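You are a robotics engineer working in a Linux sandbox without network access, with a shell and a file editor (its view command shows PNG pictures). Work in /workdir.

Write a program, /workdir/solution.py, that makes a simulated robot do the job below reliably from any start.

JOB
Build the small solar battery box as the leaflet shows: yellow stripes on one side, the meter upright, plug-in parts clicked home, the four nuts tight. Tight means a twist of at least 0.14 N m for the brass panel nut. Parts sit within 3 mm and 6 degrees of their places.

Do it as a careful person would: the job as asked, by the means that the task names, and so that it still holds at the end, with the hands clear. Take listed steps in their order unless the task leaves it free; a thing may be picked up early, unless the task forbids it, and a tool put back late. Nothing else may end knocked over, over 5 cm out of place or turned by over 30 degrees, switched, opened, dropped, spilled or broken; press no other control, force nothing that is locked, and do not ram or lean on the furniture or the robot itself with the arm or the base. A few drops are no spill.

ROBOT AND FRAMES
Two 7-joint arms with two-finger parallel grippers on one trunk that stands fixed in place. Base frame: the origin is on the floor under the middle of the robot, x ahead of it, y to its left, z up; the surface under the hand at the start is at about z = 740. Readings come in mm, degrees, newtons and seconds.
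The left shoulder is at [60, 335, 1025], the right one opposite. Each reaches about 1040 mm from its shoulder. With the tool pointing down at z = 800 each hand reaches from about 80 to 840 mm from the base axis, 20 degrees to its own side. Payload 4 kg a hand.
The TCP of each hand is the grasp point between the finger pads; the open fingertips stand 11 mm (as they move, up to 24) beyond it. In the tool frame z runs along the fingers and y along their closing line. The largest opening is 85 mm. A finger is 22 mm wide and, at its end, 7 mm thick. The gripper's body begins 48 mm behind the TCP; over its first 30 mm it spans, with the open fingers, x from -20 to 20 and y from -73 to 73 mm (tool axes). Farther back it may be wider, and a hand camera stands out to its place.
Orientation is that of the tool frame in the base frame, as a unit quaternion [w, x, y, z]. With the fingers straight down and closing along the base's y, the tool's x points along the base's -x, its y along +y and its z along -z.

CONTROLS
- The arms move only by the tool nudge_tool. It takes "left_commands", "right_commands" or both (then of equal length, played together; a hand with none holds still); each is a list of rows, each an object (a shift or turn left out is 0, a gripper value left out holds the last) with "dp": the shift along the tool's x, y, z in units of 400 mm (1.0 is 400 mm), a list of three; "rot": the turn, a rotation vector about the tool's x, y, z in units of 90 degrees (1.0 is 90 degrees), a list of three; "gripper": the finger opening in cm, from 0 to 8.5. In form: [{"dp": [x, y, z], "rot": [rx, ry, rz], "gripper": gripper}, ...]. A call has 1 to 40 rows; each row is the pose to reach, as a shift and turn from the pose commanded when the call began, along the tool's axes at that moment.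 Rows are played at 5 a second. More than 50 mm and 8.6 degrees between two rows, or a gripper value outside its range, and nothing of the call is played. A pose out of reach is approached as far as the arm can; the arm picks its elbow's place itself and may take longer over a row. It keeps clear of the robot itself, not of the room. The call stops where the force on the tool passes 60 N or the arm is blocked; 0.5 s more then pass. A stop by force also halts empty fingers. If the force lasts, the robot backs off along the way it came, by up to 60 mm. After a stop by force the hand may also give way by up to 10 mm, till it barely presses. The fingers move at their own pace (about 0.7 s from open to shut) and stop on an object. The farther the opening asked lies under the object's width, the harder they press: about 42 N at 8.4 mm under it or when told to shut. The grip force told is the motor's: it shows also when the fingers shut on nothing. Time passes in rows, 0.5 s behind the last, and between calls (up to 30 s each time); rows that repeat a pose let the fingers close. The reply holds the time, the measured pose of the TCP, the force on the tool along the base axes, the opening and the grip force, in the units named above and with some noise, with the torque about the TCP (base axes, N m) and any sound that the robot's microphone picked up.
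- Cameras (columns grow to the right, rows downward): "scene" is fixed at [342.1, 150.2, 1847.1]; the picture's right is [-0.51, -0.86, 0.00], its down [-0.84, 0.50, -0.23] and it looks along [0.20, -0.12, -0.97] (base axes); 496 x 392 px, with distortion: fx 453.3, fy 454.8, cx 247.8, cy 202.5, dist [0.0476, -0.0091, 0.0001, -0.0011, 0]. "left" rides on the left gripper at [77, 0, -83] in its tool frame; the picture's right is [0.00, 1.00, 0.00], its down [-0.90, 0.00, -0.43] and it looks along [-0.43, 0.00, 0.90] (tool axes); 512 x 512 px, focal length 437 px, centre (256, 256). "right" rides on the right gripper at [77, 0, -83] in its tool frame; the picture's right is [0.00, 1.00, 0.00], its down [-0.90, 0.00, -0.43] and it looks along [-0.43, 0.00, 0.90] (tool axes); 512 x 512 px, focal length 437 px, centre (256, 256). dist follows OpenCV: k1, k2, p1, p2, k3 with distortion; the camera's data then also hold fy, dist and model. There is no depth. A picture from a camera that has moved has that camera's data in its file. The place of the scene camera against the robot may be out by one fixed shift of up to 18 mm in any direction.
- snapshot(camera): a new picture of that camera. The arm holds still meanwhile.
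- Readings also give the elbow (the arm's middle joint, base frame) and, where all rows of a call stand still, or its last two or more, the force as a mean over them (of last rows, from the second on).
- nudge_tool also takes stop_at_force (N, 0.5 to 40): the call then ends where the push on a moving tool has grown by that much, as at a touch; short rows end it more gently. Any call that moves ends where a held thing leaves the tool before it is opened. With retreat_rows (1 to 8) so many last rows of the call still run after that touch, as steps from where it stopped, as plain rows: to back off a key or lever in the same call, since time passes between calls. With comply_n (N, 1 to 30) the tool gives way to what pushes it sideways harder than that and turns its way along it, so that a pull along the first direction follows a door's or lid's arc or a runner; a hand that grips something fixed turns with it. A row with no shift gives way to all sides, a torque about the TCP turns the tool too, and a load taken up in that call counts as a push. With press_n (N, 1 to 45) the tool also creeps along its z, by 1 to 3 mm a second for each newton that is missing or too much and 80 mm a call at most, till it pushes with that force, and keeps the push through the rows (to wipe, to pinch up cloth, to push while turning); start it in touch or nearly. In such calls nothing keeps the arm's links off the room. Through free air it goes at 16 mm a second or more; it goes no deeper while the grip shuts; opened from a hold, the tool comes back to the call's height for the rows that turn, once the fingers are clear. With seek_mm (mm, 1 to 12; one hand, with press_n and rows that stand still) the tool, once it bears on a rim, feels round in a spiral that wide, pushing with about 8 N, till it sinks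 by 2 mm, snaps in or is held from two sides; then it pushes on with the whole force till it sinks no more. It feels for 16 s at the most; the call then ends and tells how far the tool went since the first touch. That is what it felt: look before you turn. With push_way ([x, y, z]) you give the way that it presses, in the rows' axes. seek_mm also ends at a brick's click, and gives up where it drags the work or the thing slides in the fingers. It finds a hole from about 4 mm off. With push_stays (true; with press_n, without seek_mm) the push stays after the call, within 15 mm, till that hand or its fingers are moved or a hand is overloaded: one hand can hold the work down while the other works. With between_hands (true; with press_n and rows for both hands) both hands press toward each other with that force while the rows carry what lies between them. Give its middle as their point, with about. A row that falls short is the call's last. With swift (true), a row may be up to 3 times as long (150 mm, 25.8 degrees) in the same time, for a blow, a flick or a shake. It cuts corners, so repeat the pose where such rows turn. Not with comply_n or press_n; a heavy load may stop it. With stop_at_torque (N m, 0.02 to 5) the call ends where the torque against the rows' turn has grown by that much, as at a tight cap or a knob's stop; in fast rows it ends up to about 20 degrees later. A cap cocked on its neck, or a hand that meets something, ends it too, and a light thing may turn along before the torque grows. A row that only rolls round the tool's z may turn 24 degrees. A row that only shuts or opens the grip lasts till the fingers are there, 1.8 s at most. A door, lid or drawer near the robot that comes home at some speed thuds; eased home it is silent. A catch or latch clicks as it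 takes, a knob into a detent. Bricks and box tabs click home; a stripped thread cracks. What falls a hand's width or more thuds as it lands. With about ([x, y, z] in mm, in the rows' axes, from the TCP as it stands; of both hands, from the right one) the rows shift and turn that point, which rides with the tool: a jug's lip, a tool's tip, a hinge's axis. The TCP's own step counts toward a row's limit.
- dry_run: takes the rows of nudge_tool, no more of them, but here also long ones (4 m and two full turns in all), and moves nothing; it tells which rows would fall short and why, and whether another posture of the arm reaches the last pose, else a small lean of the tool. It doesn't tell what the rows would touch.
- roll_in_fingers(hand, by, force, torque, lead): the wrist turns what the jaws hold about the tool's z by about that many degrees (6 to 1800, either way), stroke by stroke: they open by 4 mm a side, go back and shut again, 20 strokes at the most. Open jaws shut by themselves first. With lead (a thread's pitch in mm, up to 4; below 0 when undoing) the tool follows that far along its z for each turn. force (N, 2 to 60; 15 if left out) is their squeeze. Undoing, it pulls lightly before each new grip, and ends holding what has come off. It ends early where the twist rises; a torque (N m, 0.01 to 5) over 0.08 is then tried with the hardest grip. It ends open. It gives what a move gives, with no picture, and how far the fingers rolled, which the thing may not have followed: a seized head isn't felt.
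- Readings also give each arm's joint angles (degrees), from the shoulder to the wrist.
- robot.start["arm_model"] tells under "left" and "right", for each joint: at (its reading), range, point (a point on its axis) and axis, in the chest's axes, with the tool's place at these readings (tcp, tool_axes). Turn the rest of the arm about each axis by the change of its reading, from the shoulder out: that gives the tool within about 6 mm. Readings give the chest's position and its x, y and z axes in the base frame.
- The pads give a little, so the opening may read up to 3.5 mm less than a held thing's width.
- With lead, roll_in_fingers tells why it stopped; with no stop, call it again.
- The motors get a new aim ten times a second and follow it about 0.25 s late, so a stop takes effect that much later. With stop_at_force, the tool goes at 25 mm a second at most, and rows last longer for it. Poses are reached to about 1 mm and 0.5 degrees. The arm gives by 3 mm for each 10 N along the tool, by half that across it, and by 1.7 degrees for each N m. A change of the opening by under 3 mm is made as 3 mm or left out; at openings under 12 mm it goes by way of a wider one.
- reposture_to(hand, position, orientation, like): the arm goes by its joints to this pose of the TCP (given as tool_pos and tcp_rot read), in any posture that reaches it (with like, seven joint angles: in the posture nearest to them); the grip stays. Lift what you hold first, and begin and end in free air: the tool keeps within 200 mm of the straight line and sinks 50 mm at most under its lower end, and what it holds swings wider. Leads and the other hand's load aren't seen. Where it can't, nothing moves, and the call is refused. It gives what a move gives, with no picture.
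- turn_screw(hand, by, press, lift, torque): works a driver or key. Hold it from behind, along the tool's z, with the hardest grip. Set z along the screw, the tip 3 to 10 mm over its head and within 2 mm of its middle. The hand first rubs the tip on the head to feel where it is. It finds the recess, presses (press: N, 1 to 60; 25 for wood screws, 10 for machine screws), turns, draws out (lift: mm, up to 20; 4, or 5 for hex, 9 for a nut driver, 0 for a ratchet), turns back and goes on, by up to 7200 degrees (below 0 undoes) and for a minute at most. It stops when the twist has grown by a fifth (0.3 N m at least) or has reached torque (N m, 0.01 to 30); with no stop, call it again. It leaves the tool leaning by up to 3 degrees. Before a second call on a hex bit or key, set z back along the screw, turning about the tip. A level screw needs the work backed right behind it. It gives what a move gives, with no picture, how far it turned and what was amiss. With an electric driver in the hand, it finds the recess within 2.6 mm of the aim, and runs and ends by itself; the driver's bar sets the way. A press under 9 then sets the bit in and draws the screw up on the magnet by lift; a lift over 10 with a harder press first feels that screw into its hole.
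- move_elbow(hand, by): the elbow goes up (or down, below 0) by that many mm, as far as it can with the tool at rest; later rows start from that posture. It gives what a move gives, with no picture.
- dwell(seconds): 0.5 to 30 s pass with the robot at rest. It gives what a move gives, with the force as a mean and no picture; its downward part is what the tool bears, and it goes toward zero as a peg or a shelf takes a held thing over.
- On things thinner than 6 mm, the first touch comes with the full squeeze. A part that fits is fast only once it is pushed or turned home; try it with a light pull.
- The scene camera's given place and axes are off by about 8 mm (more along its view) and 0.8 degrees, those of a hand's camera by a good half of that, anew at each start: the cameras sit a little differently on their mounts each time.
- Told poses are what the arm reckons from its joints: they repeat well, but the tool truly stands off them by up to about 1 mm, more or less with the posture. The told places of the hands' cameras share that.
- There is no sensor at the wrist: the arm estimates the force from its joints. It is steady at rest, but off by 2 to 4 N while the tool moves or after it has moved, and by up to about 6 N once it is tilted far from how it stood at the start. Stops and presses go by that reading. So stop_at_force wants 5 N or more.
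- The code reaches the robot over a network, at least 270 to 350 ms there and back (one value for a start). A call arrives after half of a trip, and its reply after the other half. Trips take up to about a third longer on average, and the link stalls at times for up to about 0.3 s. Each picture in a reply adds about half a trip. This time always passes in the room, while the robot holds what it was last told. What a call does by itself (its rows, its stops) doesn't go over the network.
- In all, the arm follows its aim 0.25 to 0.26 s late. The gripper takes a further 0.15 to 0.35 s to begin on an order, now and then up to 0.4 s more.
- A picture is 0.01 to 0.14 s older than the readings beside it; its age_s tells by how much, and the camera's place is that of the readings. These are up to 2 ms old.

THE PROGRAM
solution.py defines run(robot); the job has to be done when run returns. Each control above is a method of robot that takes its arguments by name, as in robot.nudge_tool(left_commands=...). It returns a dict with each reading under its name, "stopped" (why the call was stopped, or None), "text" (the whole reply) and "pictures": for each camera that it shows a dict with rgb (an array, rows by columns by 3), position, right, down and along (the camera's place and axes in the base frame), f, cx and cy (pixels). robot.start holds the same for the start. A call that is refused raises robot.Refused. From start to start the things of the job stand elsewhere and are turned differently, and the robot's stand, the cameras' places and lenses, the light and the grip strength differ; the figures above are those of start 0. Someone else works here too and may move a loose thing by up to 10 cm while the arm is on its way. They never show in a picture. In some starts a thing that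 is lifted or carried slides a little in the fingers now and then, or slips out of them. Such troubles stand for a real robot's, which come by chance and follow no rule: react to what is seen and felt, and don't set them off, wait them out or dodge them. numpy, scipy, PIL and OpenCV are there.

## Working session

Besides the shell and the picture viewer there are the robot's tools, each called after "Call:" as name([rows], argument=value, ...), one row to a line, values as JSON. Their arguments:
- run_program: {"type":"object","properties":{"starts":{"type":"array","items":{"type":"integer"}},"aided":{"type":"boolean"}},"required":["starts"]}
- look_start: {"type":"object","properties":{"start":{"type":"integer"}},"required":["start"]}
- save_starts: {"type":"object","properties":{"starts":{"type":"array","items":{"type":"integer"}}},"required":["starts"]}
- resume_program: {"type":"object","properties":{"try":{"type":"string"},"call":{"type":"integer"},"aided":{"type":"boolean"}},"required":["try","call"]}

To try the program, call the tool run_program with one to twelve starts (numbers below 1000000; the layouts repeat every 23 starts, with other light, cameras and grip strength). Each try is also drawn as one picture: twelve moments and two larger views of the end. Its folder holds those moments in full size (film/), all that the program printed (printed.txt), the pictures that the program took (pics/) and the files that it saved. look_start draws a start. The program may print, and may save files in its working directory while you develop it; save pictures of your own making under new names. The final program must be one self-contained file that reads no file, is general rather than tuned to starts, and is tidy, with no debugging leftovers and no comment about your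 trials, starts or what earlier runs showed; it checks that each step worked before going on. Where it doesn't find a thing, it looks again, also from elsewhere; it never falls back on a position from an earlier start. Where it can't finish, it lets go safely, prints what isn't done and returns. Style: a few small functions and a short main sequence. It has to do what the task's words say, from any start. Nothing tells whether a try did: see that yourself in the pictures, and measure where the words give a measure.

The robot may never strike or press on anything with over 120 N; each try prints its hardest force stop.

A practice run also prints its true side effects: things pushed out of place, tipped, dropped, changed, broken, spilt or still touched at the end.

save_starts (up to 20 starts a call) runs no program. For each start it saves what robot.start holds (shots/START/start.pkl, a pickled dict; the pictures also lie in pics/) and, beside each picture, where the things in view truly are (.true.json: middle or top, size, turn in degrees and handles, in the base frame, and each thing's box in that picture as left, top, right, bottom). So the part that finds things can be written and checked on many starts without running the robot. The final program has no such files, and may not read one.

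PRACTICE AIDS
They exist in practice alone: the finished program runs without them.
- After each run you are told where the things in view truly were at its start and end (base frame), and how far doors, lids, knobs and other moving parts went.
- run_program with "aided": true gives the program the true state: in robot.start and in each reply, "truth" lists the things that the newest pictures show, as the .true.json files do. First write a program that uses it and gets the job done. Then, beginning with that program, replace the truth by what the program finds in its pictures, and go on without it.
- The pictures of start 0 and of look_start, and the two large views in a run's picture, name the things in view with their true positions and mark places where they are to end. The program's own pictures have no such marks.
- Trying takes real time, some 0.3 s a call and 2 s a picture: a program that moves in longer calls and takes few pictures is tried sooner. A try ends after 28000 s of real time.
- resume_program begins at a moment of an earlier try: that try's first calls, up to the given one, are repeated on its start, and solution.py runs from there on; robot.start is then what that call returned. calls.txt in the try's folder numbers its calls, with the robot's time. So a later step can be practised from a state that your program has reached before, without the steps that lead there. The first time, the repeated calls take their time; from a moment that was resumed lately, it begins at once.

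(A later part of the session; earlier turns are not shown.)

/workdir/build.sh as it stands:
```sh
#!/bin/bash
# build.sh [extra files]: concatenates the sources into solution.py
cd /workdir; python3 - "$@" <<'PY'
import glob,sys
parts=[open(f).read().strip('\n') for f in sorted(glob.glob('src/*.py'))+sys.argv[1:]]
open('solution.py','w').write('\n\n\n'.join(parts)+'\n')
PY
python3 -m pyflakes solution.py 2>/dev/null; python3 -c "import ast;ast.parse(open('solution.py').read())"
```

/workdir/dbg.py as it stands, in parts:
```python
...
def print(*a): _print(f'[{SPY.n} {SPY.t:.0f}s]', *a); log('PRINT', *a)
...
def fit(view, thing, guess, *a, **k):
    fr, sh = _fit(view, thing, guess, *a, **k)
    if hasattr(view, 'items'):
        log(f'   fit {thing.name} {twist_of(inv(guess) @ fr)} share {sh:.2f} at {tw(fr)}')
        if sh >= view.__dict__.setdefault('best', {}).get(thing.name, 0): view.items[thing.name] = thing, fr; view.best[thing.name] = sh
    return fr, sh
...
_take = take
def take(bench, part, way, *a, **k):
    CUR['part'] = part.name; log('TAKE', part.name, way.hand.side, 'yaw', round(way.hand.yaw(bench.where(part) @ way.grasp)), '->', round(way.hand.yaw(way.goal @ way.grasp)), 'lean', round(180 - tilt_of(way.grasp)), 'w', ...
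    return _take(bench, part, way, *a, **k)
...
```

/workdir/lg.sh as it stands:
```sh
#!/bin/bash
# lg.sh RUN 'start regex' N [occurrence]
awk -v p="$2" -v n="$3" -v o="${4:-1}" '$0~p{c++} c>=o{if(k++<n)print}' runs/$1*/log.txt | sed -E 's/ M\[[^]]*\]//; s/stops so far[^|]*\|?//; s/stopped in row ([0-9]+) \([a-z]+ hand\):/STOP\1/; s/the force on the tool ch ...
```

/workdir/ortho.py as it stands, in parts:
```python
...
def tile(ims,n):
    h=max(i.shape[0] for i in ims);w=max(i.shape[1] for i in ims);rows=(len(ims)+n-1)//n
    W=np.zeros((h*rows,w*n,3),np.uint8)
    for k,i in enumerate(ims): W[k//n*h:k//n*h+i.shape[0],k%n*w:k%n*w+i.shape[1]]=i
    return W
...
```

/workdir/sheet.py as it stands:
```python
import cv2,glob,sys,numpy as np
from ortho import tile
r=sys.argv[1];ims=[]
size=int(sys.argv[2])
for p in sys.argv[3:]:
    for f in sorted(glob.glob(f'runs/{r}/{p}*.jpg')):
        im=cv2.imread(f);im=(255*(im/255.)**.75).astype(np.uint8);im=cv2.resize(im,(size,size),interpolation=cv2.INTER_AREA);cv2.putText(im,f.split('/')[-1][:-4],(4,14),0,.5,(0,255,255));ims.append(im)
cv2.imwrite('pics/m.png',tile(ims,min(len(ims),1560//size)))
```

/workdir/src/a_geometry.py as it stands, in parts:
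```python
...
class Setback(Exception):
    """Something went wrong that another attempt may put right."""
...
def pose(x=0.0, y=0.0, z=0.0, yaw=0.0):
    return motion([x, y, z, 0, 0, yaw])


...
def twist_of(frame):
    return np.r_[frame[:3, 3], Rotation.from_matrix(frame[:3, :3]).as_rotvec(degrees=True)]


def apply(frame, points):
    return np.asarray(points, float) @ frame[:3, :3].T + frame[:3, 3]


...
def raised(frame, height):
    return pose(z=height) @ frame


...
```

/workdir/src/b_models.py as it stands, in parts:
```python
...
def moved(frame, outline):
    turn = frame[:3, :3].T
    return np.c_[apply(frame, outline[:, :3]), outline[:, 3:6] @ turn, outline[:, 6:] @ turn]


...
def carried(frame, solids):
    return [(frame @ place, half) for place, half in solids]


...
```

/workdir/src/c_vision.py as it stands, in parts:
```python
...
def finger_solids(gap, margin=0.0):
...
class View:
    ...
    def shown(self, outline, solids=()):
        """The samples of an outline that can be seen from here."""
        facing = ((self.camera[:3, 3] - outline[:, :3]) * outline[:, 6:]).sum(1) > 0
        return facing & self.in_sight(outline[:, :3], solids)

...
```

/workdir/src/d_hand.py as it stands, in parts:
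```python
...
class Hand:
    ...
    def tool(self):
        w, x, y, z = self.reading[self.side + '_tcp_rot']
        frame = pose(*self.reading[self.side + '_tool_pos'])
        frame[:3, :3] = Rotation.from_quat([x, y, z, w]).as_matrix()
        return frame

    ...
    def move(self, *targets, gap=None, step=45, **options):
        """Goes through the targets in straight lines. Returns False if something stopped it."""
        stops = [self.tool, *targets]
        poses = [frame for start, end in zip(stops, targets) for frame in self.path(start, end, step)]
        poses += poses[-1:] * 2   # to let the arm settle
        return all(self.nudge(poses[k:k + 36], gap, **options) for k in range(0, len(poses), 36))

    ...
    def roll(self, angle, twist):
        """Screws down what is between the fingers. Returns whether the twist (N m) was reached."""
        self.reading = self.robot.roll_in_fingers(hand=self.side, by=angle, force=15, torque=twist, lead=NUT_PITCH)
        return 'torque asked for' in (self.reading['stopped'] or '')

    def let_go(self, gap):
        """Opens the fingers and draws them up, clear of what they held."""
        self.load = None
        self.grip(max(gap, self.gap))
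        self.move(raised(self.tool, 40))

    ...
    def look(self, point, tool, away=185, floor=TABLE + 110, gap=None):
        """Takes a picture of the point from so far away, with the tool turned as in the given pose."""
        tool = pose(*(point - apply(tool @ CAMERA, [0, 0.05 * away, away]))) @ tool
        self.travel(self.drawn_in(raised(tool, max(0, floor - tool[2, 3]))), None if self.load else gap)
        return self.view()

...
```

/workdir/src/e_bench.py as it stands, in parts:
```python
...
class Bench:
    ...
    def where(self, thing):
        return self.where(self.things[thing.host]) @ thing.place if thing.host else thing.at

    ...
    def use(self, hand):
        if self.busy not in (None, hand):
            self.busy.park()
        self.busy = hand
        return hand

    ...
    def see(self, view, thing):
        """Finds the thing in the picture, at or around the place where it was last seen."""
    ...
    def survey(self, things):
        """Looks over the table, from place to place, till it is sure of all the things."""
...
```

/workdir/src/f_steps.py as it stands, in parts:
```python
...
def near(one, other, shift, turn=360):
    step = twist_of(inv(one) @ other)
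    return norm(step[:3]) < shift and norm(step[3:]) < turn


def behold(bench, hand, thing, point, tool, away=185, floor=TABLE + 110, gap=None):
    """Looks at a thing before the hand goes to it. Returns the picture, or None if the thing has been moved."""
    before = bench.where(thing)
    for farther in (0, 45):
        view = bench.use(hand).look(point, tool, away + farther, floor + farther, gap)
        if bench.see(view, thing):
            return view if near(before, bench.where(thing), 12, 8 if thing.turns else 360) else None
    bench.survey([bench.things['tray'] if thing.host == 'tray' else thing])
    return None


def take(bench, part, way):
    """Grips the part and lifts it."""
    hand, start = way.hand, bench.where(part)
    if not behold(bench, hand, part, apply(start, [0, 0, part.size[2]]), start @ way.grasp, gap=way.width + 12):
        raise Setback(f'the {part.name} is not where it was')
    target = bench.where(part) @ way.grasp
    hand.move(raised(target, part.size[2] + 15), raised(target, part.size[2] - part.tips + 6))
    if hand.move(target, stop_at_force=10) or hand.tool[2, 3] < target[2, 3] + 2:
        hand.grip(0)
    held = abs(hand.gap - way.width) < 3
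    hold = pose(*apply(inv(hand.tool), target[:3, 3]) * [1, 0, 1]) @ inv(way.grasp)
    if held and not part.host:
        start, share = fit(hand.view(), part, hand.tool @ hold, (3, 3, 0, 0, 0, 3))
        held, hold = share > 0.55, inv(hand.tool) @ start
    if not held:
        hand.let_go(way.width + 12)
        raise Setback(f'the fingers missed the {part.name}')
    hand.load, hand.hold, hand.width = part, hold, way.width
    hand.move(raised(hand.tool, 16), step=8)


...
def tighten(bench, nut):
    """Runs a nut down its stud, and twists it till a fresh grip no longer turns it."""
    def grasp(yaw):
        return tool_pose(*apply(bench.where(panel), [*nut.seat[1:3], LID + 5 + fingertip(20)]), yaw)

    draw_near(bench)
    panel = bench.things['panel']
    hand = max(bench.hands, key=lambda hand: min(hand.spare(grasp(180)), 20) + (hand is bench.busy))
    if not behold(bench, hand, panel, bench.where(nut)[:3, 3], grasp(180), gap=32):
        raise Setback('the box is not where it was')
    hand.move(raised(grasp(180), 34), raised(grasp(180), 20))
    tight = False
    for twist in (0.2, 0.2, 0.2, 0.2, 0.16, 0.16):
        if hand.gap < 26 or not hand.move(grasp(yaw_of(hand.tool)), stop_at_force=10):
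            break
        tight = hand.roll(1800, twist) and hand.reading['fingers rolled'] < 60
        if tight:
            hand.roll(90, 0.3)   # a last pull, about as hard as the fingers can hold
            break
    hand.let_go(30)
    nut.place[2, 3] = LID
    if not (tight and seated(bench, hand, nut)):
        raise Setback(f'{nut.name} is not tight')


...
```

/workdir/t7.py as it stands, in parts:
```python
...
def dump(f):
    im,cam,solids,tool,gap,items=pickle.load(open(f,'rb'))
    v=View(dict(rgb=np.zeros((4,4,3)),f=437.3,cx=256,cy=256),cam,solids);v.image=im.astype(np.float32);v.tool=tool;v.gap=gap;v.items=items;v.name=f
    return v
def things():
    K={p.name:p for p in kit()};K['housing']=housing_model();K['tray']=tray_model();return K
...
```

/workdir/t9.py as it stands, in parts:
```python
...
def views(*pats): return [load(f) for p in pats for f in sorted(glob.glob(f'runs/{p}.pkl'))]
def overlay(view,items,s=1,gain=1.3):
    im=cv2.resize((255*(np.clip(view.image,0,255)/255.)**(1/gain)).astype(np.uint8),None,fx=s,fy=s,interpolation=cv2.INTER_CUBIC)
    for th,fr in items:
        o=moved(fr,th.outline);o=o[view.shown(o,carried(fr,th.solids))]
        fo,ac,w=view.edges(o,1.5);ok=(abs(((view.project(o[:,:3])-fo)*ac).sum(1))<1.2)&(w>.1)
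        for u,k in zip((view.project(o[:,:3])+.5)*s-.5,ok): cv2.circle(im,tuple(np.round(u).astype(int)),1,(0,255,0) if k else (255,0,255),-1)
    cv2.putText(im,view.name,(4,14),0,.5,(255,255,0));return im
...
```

View /workdir/pics/m.png

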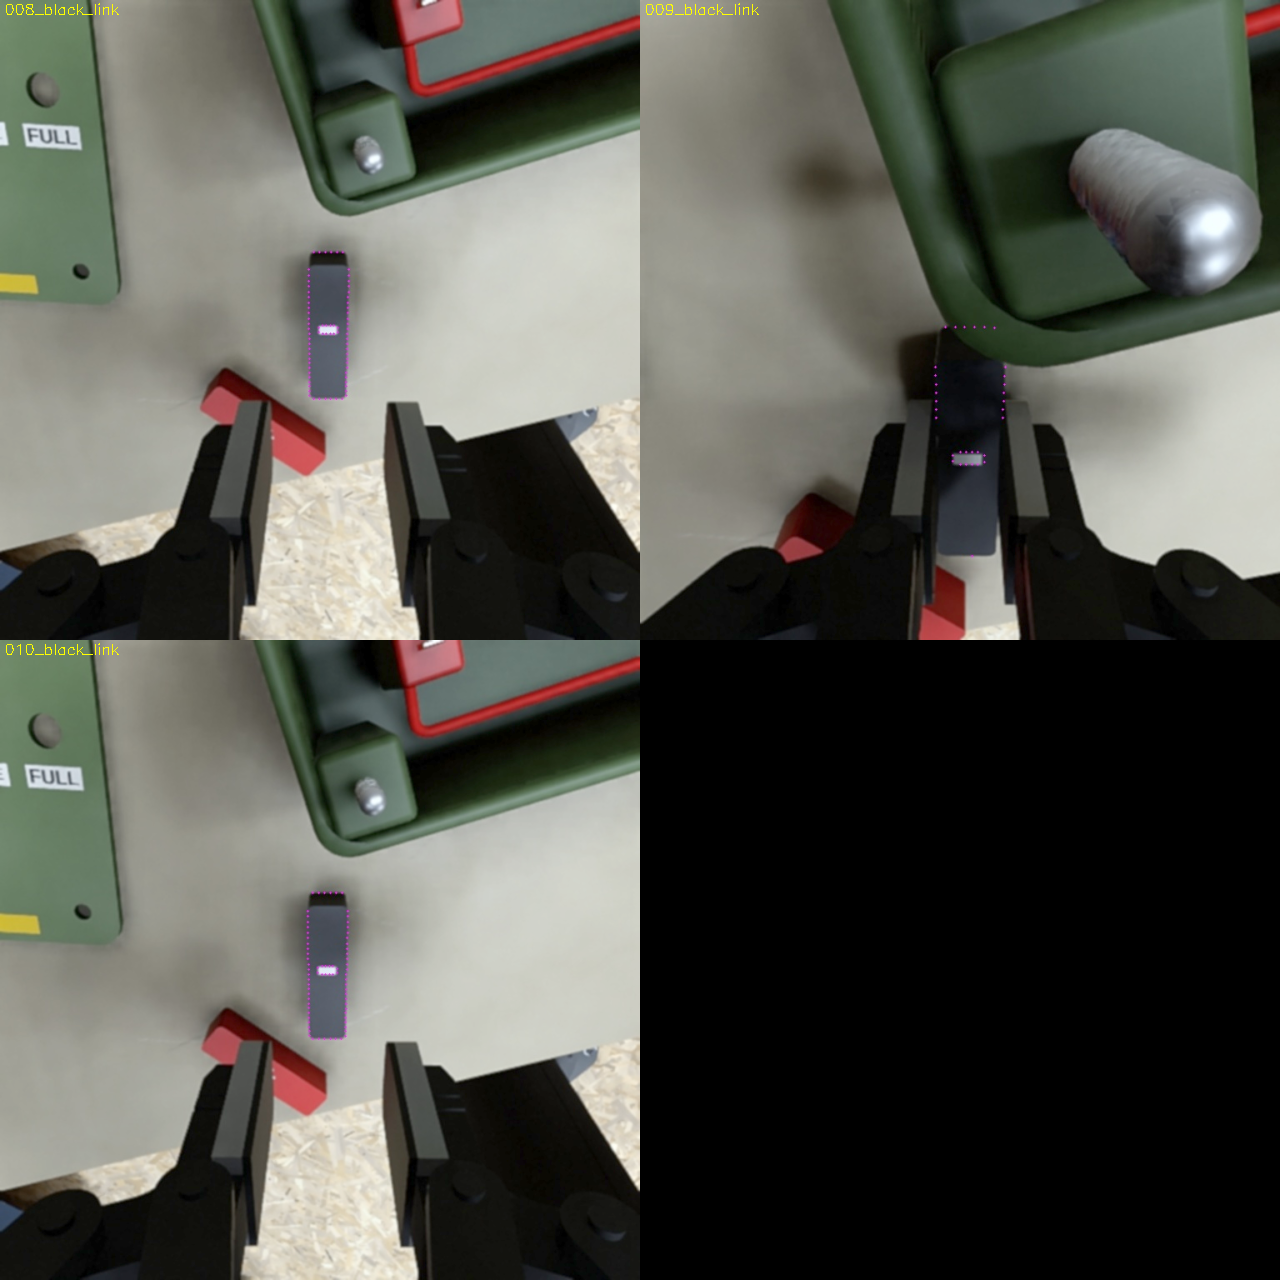

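```bash
cd /workdir && python3 - <<'E'
s=open('src/f_steps.py').read()
a=s.index("    for farther in (0, 45):");b=s.index("def take(")
s=s[:a]+'''    for farther in (0, 45):
        view = bench.use(hand).look(point, tool, away + farther, floor + farther, gap)
        if bench.see(view, thing):
            break
    else:
        bench.survey([bench.things['tray'] if thing.host == 'tray' else thing])
        view = bench.use(hand).look(point, tool, away, floor, gap)
    return view if near(before, bench.where(thing), 12, 8 if thing.turns else 360) else None


'''+s[b:]
a=s.index("    held = abs(hand.gap - way.width) < 3");b=s.index("    hand.move(raised(hand.tool, 16), step=8)")
s=s[:a]+'''    if abs(hand.gap - way.width) > 3:
        hand.let_go(way.width + 12)
        raise Setback(f'the fingers missed the {part.name}')
    hold = pose(*apply(inv(hand.tool), target[:3, 3]) * [1, 0, 1]) @ inv(way.grasp)
    if not part.host:   # the fingers may have pushed it
        frame, share = fit(hand.view(), part, hand.tool @ hold, (3, 3, 0, 0, 0, 3))
        hold = inv(hand.tool) @ frame if share > 0.55 else hold
    hand.load, hand.hold, hand.width = part, hold, way.width
'''+s[b:]
s=s.replace("hand.roll(90, 0.3) ","hand.roll(120, 0.35) ")
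open('src/f_steps.py','w').write(s)
E
./build.sh dbg.py; python3 - <<'E'
from t9 import *
for v in views('021_start11/028*'):
    H=[t for t in v.truth if 'housing' in t['name']][0];F=pose(*H['centre'][:2],740,H['yaw'])
    for t in v.truth: print(t['name'],apply(inv(F),t['centre']).round(1),t['yaw']-H['yaw'],t['tilt'])
E
```

```text
green project housing [-0.  0. 45.] 0.0 0
small lead battery [-39.7  15.9  34. ] 0.0 0
green top panel [-244.2  106.5   17. ] 1.0 0
red terminal link [-75.4 -15.9  65. ] 0.0 0
black terminal link [ -3.1 -15.7  65. ] 2.0 0
plug-in charge controller [60.  36.2 40. ] 0.0 0
cut-off relay [ 84.  -13.3  39. ] 0.0 0
purple blade fuse [40.6 -5.9 36. ] 0.0 2
orange blade fuse [ 40.6 -42.5  36. ] 0.0 0
brass panel nut [189.  -28.6  25. ] 1.0 0
brass panel nut [248.2 -27.9  25. ] 1.0 0
brass panel nut [308.6 -26.4  25. ] 1.0 0
brass panel nut [368.8 -25.9  25. ] 1.0 0
round volt meter [190.  144.4  17. ] 1.0 0
teal usb insert [260.6 145.9  17. ] 1.0 0
red rocker insert [327.1 147.3  19. ] 1.0 0
```

Call:
run_program(starts=[131,122])

```text
start 131: the program ran to its end; ended at 1626 s after 404 calls; force stops 0; side effects: none; picture: runs/024_start131/film.png
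truly, at the start (base frame, mm): green project housing middle [663.0, 157.0, 785.0], turned -78.0 degrees; small lead battery middle [477.0, 447.0, 769.0], turned -81.0 degrees; green top panel middle [616.0, 429.0, 757.0], turned -99.0 degrees; red terminal link middle [474.0, 284.0, 747.0], turned 135.0 degrees; black terminal link middle [515.0, 254.0, 747.0], turned -96.0 degrees; plug-in charge controller middle [714.0, -25.0, 768.0], turned -85.0 degrees; cut-off relay middle [793.0, -198.0, 766.0], turned -85.0 degrees; purple blade fuse middle [667.0, -129.0, 764.0], turned -85.0 degrees; orange blade fuse middle [657.0, -10.0, 764.0], turned -85.0 degrees; brass panel nut middle [603.0, -14.0, 765.0], turned -85.0 degrees; brass panel nut middle [608.0, -74.0, 765.0], turned -85.0 degrees; brass panel nut middle [613.0, -134.0, 765.0], turned -85.0 degrees; brass panel nut middle [619.0, -193.0, 765.0], turned -85.0 degrees; round volt meter middle [776.0, -4.0, 757.0], turned -85.0 degrees; teal usb insert middle [782.0, -74.0, 757.0], turned -85.0 degrees; red rocker insert middle [788.0, -141.0, 759.0], turned -85.0 degrees
truly, at the end (base frame, mm): green project housing middle [571.0, 172.0, 785.0], turned -78.0 degrees; small lead battery middle [579.0, 214.0, 774.0], turned -79.0 degrees; green top panel middle [571.0, 172.0, 833.0], turned -78.0 degrees; purple blade fuse middle [574.0, 132.0, 776.0], turned -78.0 degrees; brass panel nut middle [608.0, 278.0, 827.0], turned -117.0 degrees; brass panel nut middle [496.0, 256.0, 827.0], turned -117.0 degrees; brass panel nut middle [646.0, 88.0, 827.0], turned -118.0 degrees; brass panel nut middle [535.0, 65.0, 827.0], turned -113.0 degrees; round volt meter middle [606.0, 222.0, 820.0], turned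 -78.0 degrees; teal usb insert middle [624.0, 135.0, 820.0], turned -79.0 degrees; red rocker insert middle [615.0, 178.0, 821.0], turned -79.0 degrees; yellow jack insert middle [524.0, 203.0, 820.0], turned -78.0 degrees; black jack insert middle [535.0, 148.0, 820.0], turned 12.0 degrees; white jack insert middle [543.0, 111.0, 820.0], turned -78.0 degrees; green pilot lens middle [588.0, 108.0, 821.0], turned 12.0 degrees; blue pilot lens middle [594.0, 81.0, 821.0], turned -79.0 degrees
[403 1621s] The battery box is built.
[404 1626s] real s 2223

start 122: the program ran to its end; ended at 1646 s after 402 calls; force stops 0; side effects: none; picture: runs/024_start122/film.png
truly, at the start (base frame, mm): green project housing middle [693.0, 52.0, 785.0], turned -80.0 degrees; small lead battery middle [501.0, 363.0, 769.0], turned -87.0 degrees; green top panel middle [655.0, 313.0, 757.0], turned -76.0 degrees; red terminal link middle [518.0, 122.0, 747.0], turned -112.0 degrees; black terminal link middle [556.0, 162.0, 747.0], turned -99.0 degrees; plug-in charge controller middle [706.0, -134.0, 768.0], turned -78.0 degrees; cut-off relay middle [804.0, -298.0, 766.0], turned -78.0 degrees; purple blade fuse middle [672.0, -244.0, 764.0], turned -78.0 degrees; orange blade fuse middle [647.0, -126.0, 764.0], turned -78.0 degrees; brass panel nut middle [595.0, -137.0, 765.0], turned -78.0 degrees; brass panel nut middle [607.0, -196.0, 765.0], turned -78.0 degrees; brass panel nut middle [619.0, -255.0, 765.0], turned -78.0 degrees; brass panel nut middle [631.0, -313.0, 765.0], turned -78.0 degrees; round volt meter middle [765.0, -107.0, 757.0], turned -78.0 degrees; teal usb insert middle [779.0, -175.0, 757.0], turned -78.0 degrees; red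 rocker insert middle [793.0, -241.0, 759.0], turned -78.0 degrees
truly, at the end (base frame, mm): green project housing middle [607.0, 49.0, 785.0], turned -79.0 degrees; small lead battery middle [615.0, 91.0, 774.0], turned -79.0 degrees; green top panel middle [607.0, 49.0, 833.0], turned -79.0 degrees; brass panel nut middle [644.0, 155.0, 827.0], turned -117.0 degrees; brass panel nut middle [532.0, 134.0, 827.0], turned -120.0 degrees; brass panel nut middle [681.0, -35.0, 827.0], turned -118.0 degrees; brass panel nut middle [569.0, -57.0, 827.0], turned -117.0 degrees; round volt meter middle [642.0, 99.0, 820.0], turned -79.0 degrees; teal usb insert middle [659.0, 13.0, 820.0], turned -66.0 degrees; red rocker insert middle [651.0, 55.0, 821.0], turned -79.0 degrees; yellow jack insert middle [560.0, 81.0, 820.0], turned -98.0 degrees; black jack insert middle [571.0, 26.0, 820.0], turned 11.0 degrees; white jack insert middle [578.0, -11.0, 820.0], turned -79.0 degrees; green pilot lens middle [624.0, -15.0, 821.0], turned 11.0 degrees; blue pilot lens middle [629.0, -41.0, 821.0], turned -80.0 degrees; yellow patch lead middle [724.0, -526.0, 743.0]
[401 1642s] The battery box is built.
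[402 1646s] real s 2238
```

```bash
cd /workdir; for r in 024_start122 024_start131; do L=runs/$r/log.txt; grep -E 'PUT|seek|PRINT' $L | sed -E 's/ +/ /g; s/.*seek_mm.*touch:/SEEK/' | cut -c1-70 | tr '\n' ';'; echo; done; ./lg.sh 024_start122 'TAKE usb' 24 | grep -v '0.00 at';  ./lg.sh 024_start122 'TAKE yellow' 24 | grep -v '0.00 at'; grep MOUNT runs/024_start122/log.txt
```

```text
PUT battery True [ 0.27 -0.41 0.06 -0.22 0.08 -0.03];PUT black link True [-0.43 -0.36 -0.1 0.21 -0.25 0.32];PUT red link True [ 0.04 0.16 0.12 0.01 0.11 -0.35];PUT relay True [-0.09 0.41 0.06 0. 0. -0.06];PUT controller True [ 0.17 0.4 0.4 0.15 -0.18 -0.08];PUT orange fuse True [ 0.04 0.71 -0.64 0. 0. 0.26];PUT purple fuse True [-0.14 0.8 -0.15 0.45 -0.16 -0.15];PUT panel True [ 0.42 0.62 0.39 0.31 -0.34 0.03];PUT nut 1 True [-0.29 0.54 0.07 0. -0. -0.37];PUT nut 2 True [-0.48 -0.41 -0.05 -0.21 0.25 -0.16];PUT nut 3 True [ 0.18 -0.28 -0.01 -0.03 -0.34 -0.01];PUT nut 4 True [-0.23 -0.76 0.09 -0.04 -0.46 -0.05];PUT usb socket True [ 0.32 0.62 -0.66 0.42 -0.27 0.2 ];PUT rocker True [ 0.12 0.27 -1.23 0.32 -0.14 -0.04];PUT meter True [ 0.05 0.73 -0.43 0.71 0.28 -0.25];PUT white jack True [ 0.08 0.52 0.23 0.35 0.08 -0.15];PUT black jack True [ 0.1 0.19 0.33 -0.16 0.02 -0.03];PUT yellow jack True [ 0.11 0.3 -0.3 0.56 -0.17 -0.21];PUT blue lamp True [ 0.19 0.31 0.58 0.48 0.18 -0.22];PUT green lamp True [ 0.31 0.71 0.31 0.23 -0.1 -0.1 ];PRINT The battery box is built.;PRINT real s 2238;
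PUT battery True [-0.19 -0.05 0.11 0.18 0.14 -0.06];PUT black link True [ 0.19 -0.19 0.69 0.09 -0.24 -0.09];PUT red link True [-0.39 -0.42 0.55 0.13 0.1 0.18];PUT relay True [-0.4 0.49 -0.18 0.23 -0.1 -0.06];PUT controller True [-0.03 1.13 -0.2 0.48 0.25 -0.06];PUT orange fuse True [-0.55 0.6 -1.19 0.11 -0.01 -0.16];PUT purple fuse True [-0.08 0.12 -0.28 -0.24 -0.09 0.03];PUT panel True [-0.21 0.39 -0.06 0.03 0.32 -0.03];PUT nut 1 True [-0.2 0.28 0.21 0.33 -0.15 -0.16];PUT nut 2 True [-0.42 -0.16 -0.14 0.36 0.2 -0.06];PUT nut 3 True [ 0.07 0.04 -0.31 0.11 0.09 0.13];PUT nut 4 True [ 0.07 -0.33 -0.42 -0.08 0.35 0.12];PUT usb socket True [ 0.28 1.23 -0.13 0.45 -0.01 -0.15];PUT rocker True [-0.16 -0.06 0.36 0.14 0.32 -0.42];PUT meter True [ 0.21 0.22 -0.28 0.76 0.04 0.2 ];PUT white jack True [ 0.04 0.14 0.16 0.24 0.09 -0.24];PUT black jack True [ 0.14 0.41 0.39 0.15 -0.18 -0.37];PUT yellow jack True [-0.06 -0.09 -0.27 0.34 0.01 0.1 ];PUT blue lamp True [-0.12 0.48 -0.7 -0.01 -0.11 -0.23];PUT green lamp True [ 0.21 0.31 -0.49 0.04 -0.41 0.19];PRINT The battery box is built.;PRINT real s 2223;
TAKE usb socket right yaw -168 -> -169 lean 6 w 35
 #290 t1423.3 r n21 [780.8, -173.9, 849.4] F[-0.4, 0.9, 2.5] gap47.5/0.0 
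VIEW 045_usb_socket right call 291 [ 780.8 -173.9 849.4 -168.38 173.88]
 fit tray [ 0.14 0.74 -0.48 0. 0. 0.12] share 0.98 at [ 612.88 -224.9 739.52 -78.13 0. ]
 fit usb socket [ 0.16 0.16 0. 0. 0. -0.07] share 0.99 at [ 779.29 -174.76 757.52 -78.2 0. ]
 #292 t1425.6 r n4 [776.3, -175.3, 799.6] F[-0.5, 0.8, 1.2] gap47.5/0.2 
 #293 t1427.5 r n3 {'saf': 10} [777.1, -174.9, 784.3] F[0.2, 0.8, 1.3] gap47.5/0.0 
 #294 t1429.6 r n2 [777.3, -174.8, 784.0] F[1.1, 2.1, 0.9] gap34.7/43.9 
 #295 t1431.4 r n5 [777.5, -174.9, 799.6] F[0.5, 0.9, 0.0] gap34.7/43.1 
 #296 t1434.5 r n11 [660.9, 12.3, 901.6] F[1.7, -0.2, 0.7] gap34.4/42.2 
VIEW 046_usb_socket right call 297 [ 660.9 12.3 901.6 -168.96 173.89]
 fit panel [-1.32 -0.18 -0.5 0. 0. -0.15] share 0.91 at [606.32 49.81 815.5 -79.18 0. ]
 fit usb socket [-0.08 0.06 0.6 -0.03 -0. 0.01] share 0.75 at [662.91 12.82 875.73 -78.95 0.13]
 fit usb socket [-0.06 0. 3.23 -0.01 -0.02 0. ] share 0.71 at [662.85 12.78 875.36 -78.96 0.13]
 fit usb socket [-0.03 -0.01 1.05 -0. -0.01 0. ] share 0.22 at [662.85 12.75 870.17 -78.96 0.14]
 fit usb socket [ 0.01 -0.01 -0.22 0. 0.01 0.01] share 0.20 at [662.86 12.72 865.9 -78.96 0.16]
 #298 t1436.9 r n3 [656.3, 11.3, 891.7] F[0.2, 0.8, 1.4] gap34.4/42.3 
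 #299 t1439.2 r n3 {'saf': 12} [656.3, 13.3, 863.6] F[0.5, 0.3, 1.0] gap34.4/42.1 
 #300 t1441.4 r n7 {'saf': 7} [656.5, 12.0, 846.7] F[0.7, 0.2, 1.6] gap34.4/42.0 STOP6 
 #301 t1443.4 r n6 {'press_n': 25} [656.7, 12.4, 845.3] F[-8.6, -3.5, 25.1] gap34.4/42.9 heard: snap
PUT usb socket True [ 0.32 0.62 -0.66 0.42 -0.27 0.2 ]
 #302 t1445.9 r n2 [656.7, 12.5, 845.3] F[0.1, 2.4, -0.4] gap40.0/0.0 
 #303 t1447.4 r n3 [656.7, 11.6, 867.8] F[-0.5, 1.2, 0.5] gap40.0/0.1 
TAKE rocker right yaw -168 -> -169 lean 6 w 17
TAKE yellow jack right yaw -168 -> -169 lean 0 w 22
 #360 t1561.7 r n18 [748.7, -262.4, 849.7] F[1.4, 0.6, 1.0] gap34.4/0.0 
VIEW 055_yellow_jack right call 361 [ 748.7 -262.4 849.7 -168.29 179.74]
 fit tray [ 0.05 -0.07 -0.08 0. 0. 0.06] share 0.96 at [ 613.28 -224.61 739.92 -78.35 0. ]
 fit yellow jack [0.01 0.01 0. 0. 0. 0. ] share 1.00 at [ 737.86 -264.28 757.92 -78.35 0. ]
 #362 t1563.9 r n4 [737.9, -264.3, 800.7] F[-0.1, 1.3, 1.3] gap34.4/0.1 
 #363 t1565.8 r n3 {'saf': 10} [737.9, -263.5, 784.2] F[1.3, 0.5, 2.4] gap34.4/0.1 
 #364 t1567.7 r n2 [737.9, -263.5, 784.6] F[1.3, 0.5, 3.0] gap22.0/43.7 
 #365 t1569.5 r n5 [738.2, -263.7, 800.2] F[0.5, 1.5, 0.7] gap22.0/44.2 
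 #366 t1573.4 r n15 [571.8, 83.6, 902.4] F[-0.3, -0.3, 0.9] gap22.0/44.1 
VIEW 056_yellow_jack right call 367 [ 571.8 83.6 902.4 -169.09 179.84]
 fit panel [-0.09 0.3 0.02 0. 0. 0.1 ] share 0.95 at [607.05 49.75 816.02 -79. 0. ]
 fit yellow jack [-0.02 0. 1.1 -0. -0.03 0. ] share 0.89 at [571.55 83.63 876.82 -79.09 0.14]
 fit yellow jack [ 0.02 -0.01 -1.24 0.01 0.01 0. ] share 0.34 at [571.53 83.59 871.48 -79.09 0.16]
 fit yellow jack [-0.01 0. 0.09 0.01 -0.01 0. ] share 0.24 at [571.54 83.62 869.81 -79.09 0.15]
 fit yellow jack [ 0.01 0. 0.03 -0. 0. 0. ] share 0.26 at [571.55 83.6 866.75 -79.09 0.17]
 #368 t1575.6 r n3 [559.9, 81.6, 893.1] F[0.9, 1.5, -0.5] gap22.0/44.0 
 #369 t1577.9 r n3 {'saf': 12} [560.1, 80.9, 864.7] F[-0.2, 0.8, -0.1] gap22.0/43.8 
 #370 t1580.2 r n8 {'saf': 7} [560.5, 81.5, 847.7] F[0.4, 0.3, 2.7] gap22.0/43.6 STOP7 
 #371 t1582.2 r n6 {'press_n': 25} [560.4, 81.4, 846.4] F[-6.7, -6.5, 23.7] gap22.0/43.8 heard: snap
PUT yellow jack True [ 0.11 0.3 -0.3 0.56 -0.17 -0.21]
 #372 t1584.8 r n2 [560.4, 81.3, 846.3] F[0.8, 0.3, 1.6] gap27.2/0.1 
 #373 t1586.2 r n3 [560.8, 81.6, 870.3] F[1.5, 0.6, -0.2] gap27.2/0.1 
TAKE blue lamp right yaw -168 -> -169 lean 0 w 13
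MOUNT [85.1, 45.2, 15.1] [1.36 3.33 1.09] [ 0.16 -0.26 -0.06] 0.96
MOUNT [85.1, 45.2, 15.1] [-1.15  1.02  2.96] [-0.07  0.35  0.37] 0.98
```

```bash
cd /workdir && python3 sheet.py 024_start122 520 046 048 050 052 056 058; ./lg.sh 024_start122 'TAKE rocker' 50 | grep -v -E '0.00 at|fit (rocker|meter)' | sed -n '8,34p'
```

```text
 #309 t1458.8 r n5 [791.2, -241.8, 801.5] F[-0.9, 1.3, 1.2] gap17.3/43.9 
 #310 t1462.4 r n14 [652.3, 56.3, 903.6] F[0.2, 0.5, 0.8] gap17.3/44.1 
VIEW 048_rocker right call 311 [ 652.3 56.3 903.6 -169.09 174.13]
 fit panel [0.36 0.22 0.05 0. 0. 0.13] share 0.84 at [606.6 49.5 816.05 -79.05 0. ]
 #312 t1464.5 r n3 [648.1, 54.2, 893.3] F[1.3, 1.6, 1.4] gap17.3/44.2 
 #313 t1466.9 r n3 {'saf': 12} [648.3, 54.7, 866.1] F[0.6, 1.3, 0.2] gap17.3/44.0 
 #314 t1468.7 r n7 {'saf': 7} [648.7, 54.5, 857.0] F[0.9, 1.0, 2.0] gap16.7/44.3 STOP5 
 #315 t1470.8 r n6 {'press_n': 25} [648.5, 54.5, 847.1] F[-5.7, -2.6, 19.9] gap16.7/44.4 heard: snap
PUT rocker True [ 0.12 0.27 -1.23 0.32 -0.14 -0.04]
 #316 t1472.9 r n2 [648.5, 54.6, 846.0] F[0.1, 1.5, 1.0] gap21.6/0.1 
 #317 t1474.3 r n3 [648.6, 54.7, 872.5] F[0.0, 1.5, -0.1] gap21.6/0.1 
TAKE meter right yaw -168 -> -169 lean 6 w 37
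 #318 t1477.4 r n11 [768.3, -106.3, 849.7] F[0.3, 1.2, 0.1] gap48.8/0.1 
VIEW 049_meter right call 319 [ 768.3 -106.3 849.7 -168.04 174. ]
 fit tray [ 0.18 0.02 -0.07 0. 0. -0.02] share 0.98 at [ 613.05 -224.75 739.93 -78.33 0. ]
 #320 t1479.6 r n4 [762.8, -106.6, 799.0] F[-0.1, 2.0, 0.2] gap48.8/0.1 
 #321 t1481.5 r n3 {'saf': 10} [762.5, -107.7, 784.2] F[1.3, 2.2, 0.4] gap48.8/0.0 
 #322 t1483.3 r n2 [762.5, -107.7, 784.6] F[1.2, 1.8, 1.1] gap36.7/43.9 
 #323 t1485.1 r n5 [762.7, -107.4, 800.3] F[1.5, 1.7, 0.1] gap36.7/43.8 
 #324 t1488.4 r n12 [644.7, 100.6, 901.8] F[-0.2, 0.8, 0.4] gap36.7/43.8 
VIEW 050_meter right call 325 [ 644.7 100.6 901.8 -169.21 174.26]
 fit panel [-0.04 -0.25 0.6 0. 0. 0.12] share 0.94 at [606.35 49.49 816.6 -78.93 0. ]
 #326 t1490.6 r n3 [638.7, 98.6, 891.2] F[-0.3, 0.3, 0.4] gap36.7/43.8 
 #327 t1492.9 r n3 {'saf': 12} [638.3, 98.8, 865.4] F[0.6, -0.2, 1.5] gap36.7/43.7 
 #328 t1495.3 r n8 {'saf': 7} [639.1, 98.7, 848.1] F[1.0, 1.0, 3.3] gap36.7/43.9 
 #329 t1497.3 r n6 {'press_n': 25} [639.0, 98.5, 846.8] F[-7.5, -4.6, 24.0] gap36.7/44.3 heard: snap
PUT meter True [ 0.05 0.73 -0.43 0.71 0.28 -0.25]
```

View /workdir/pics/m.png

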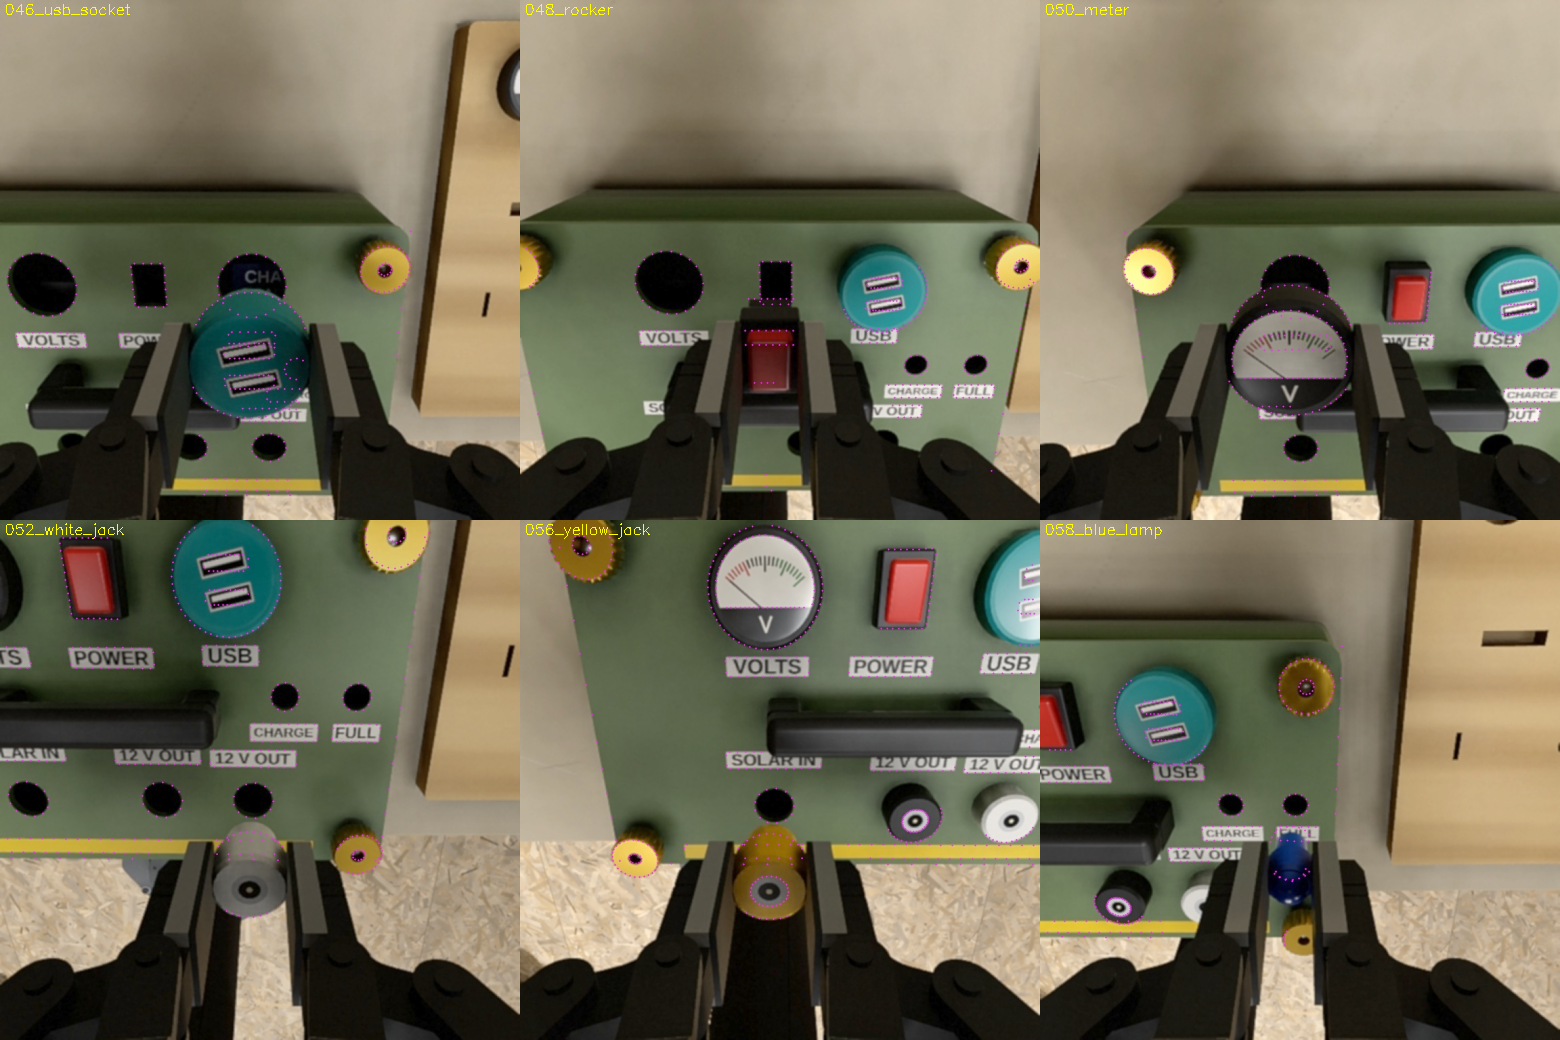

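```bash
cd /workdir
cat > t15.py <<'E'
from t9 import *
import collections
V=[v for v in views('020_*/0*','021_*/0*','023_*/0*','024_*/0*') if v.hold and v.tool[2,3]<990]
pickle.dump([v.name for v in V],open('/tmp/x.pkl','wb'))
D=collections.defaultdict(list)
for v in V:
    p=v.bench.things[v.hold[0]];held=v.tool@v.hold[1]
    v.solids=carried(v.tool,finger_solids(v.gap,1.2))
    o=moved(held,p.outline);n=v.shown(o,carried(held,p.solids)).sum()
    f,s=fit(v,p,held,(.3,.3,.3,.3,.3,.3),reaches=(2.5,1.5))
    g,s2=fit(v,p,held,(3,3,3,0,0,3))
    d=(g[:3,3]-held[:3,3])@v.tool[:3,:3]
    D[p.name.replace('nut 1','nut').replace('nut 2','nut').replace('nut 3','nut').replace('nut 4','nut')].append((n,s,s2,*d,twist_of(inv(held)@g)[5]))
for k,x in D.items():
    x=np.array(x);print(f'{k:12s} n{x[:,0].mean():4.0f} s',x[:,1].round(2),'free',x[:,2].mean().round(2),'d',x[:,3:].mean(0).round(1),'sd',x[:,3:].std(0).round(1))
E
python3 t15.py; python3 - <<'E'
from t9 import *
V=[v for v in views('024_start131/0*') if v.hold and v.tool[2,3]<990]
ims=[]
for v in V:
    if v.hold[0] in ('nut 2','nut 3','nut 4','purple fuse','black jack'): continue
    p=v.bench.things[v.hold[0]];held=v.tool@v.hold[1]
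    v.solids=carried(v.tool,finger_solids(v.gap,1.2))
    im=overlay(v,[(p,held)],1.5,1.6)[330:700,230:540].copy();cv2.putText(im,p.name,(4,14),0,.5,(255,255,0));ims.append(im)
cv2.imwrite('pics/m.png',tile(ims,5)[...,::-1])
E
```

```text
battery      n  77 s [0.88 0.82 0.91 0.82 0.29 0.88] free 0.8 d [ 0.  -0.   0.8  0.1] sd [0.1 0.1 1.8 0.1]
black link   n  32 s [0.64 0.42 0.59 0.55 0.64] free 0.61 d [ 0.5 -0.  -0.7 -0.2] sd [0.2 0.1 0.9 0.3]
red link     n  35 s [0.81 0.81 0.63 0.81 0.69] free 0.85 d [ 0.7  0.  -0.9 -0. ] sd [0.8 0.1 1.  0.3]
relay        n  18 s [0.   0.79 0.39 0.63 0.78] free 0.99 d [-1.5  0.   1.4  0.2] sd [0.5 0.  0.2 0.4]
controller   n  38 s [0.65 0.54 0.73 0.68 0.92] free 0.91 d [-0.2  0.1 -0.   0.3] sd [0.8 0.2 1.5 0.3]
orange fuse  n   3 s [0. 0. 0. 0. 0.] free 0.0 d [0. 0. 0. 0.] sd [0. 0. 0. 0.]
purple fuse  n   3 s [0. 0. 0. 0. 0.] free 0.0 d [ 0.  0.  0. -0.] sd [0. 0. 0. 0.]
panel        n 231 s [0.99 0.99 0.99 0.27 0.98] free 0.98 d [-0.2 -0.   1.3  0. ] sd [0.3 0.1 2.8 0.1]
nut          n  29 s [0.97 0.97 0.9  0.9  0.89 1.   0.63 0.24 0.93 1.   1.   1.   0.97 1.   1.   1.   1.   0.97 0.84 1.  ] free 0.92 d [-0.1  0.   0.1  0. ] sd [0.4 0.1 0.7 0. ]
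usb socket   n  84 s [0.8  0.79 0.81 0.86 0.74 0.75] free 0.82 d [ 0.6  0.  -1.3  0.6] sd [0.2 0.2 0.4 1.6]
rocker       n  11 s [0.   0.   0.92 0.58 0.  ] free 0.32 d [-0.3  0.   0.4 -0.1] sd [0.3 0.  0.6 0.1]
meter        n  92 s [1.   0.86 0.89 0.9  0.83] free 0.89 d [-0.2 -0.   0.1 -0.1] sd [0.3 0.  0.2 0.3]
white jack   n  20 s [0.42 0.7  0.79 0.58 0.55] free 0.79 d [ 0.9 -0.1 -1.1  0. ] sd [0.6 0.1 0.8 0. ]
black jack   n  45 s [0.89 0.89 0.93 0.93 0.91] free 0.87 d [-0.4 -0.   0.4  0. ] sd [0.5 0.  0.3 0. ]
yellow jack  n  46 s [0.87 0.87 0.89 0.87 0.85] free 0.89 d [ 0.3 -0.  -0.8 -0. ] sd [0.2 0.  0.3 0. ]
blue lamp    n  11 s [0.   0.67 0.   0.   0.8 ] free 0.3 d [ 0.3 -0.  -0.5 -0. ] sd [0.4 0.  0.6 0. ]
green lamp   n  12 s [0.   0.68 0.   0.   0.69] free 0.3 d [ 0.2 -0.  -0.2  0. ] sd [0.3 0.  0.3 0. ]
```

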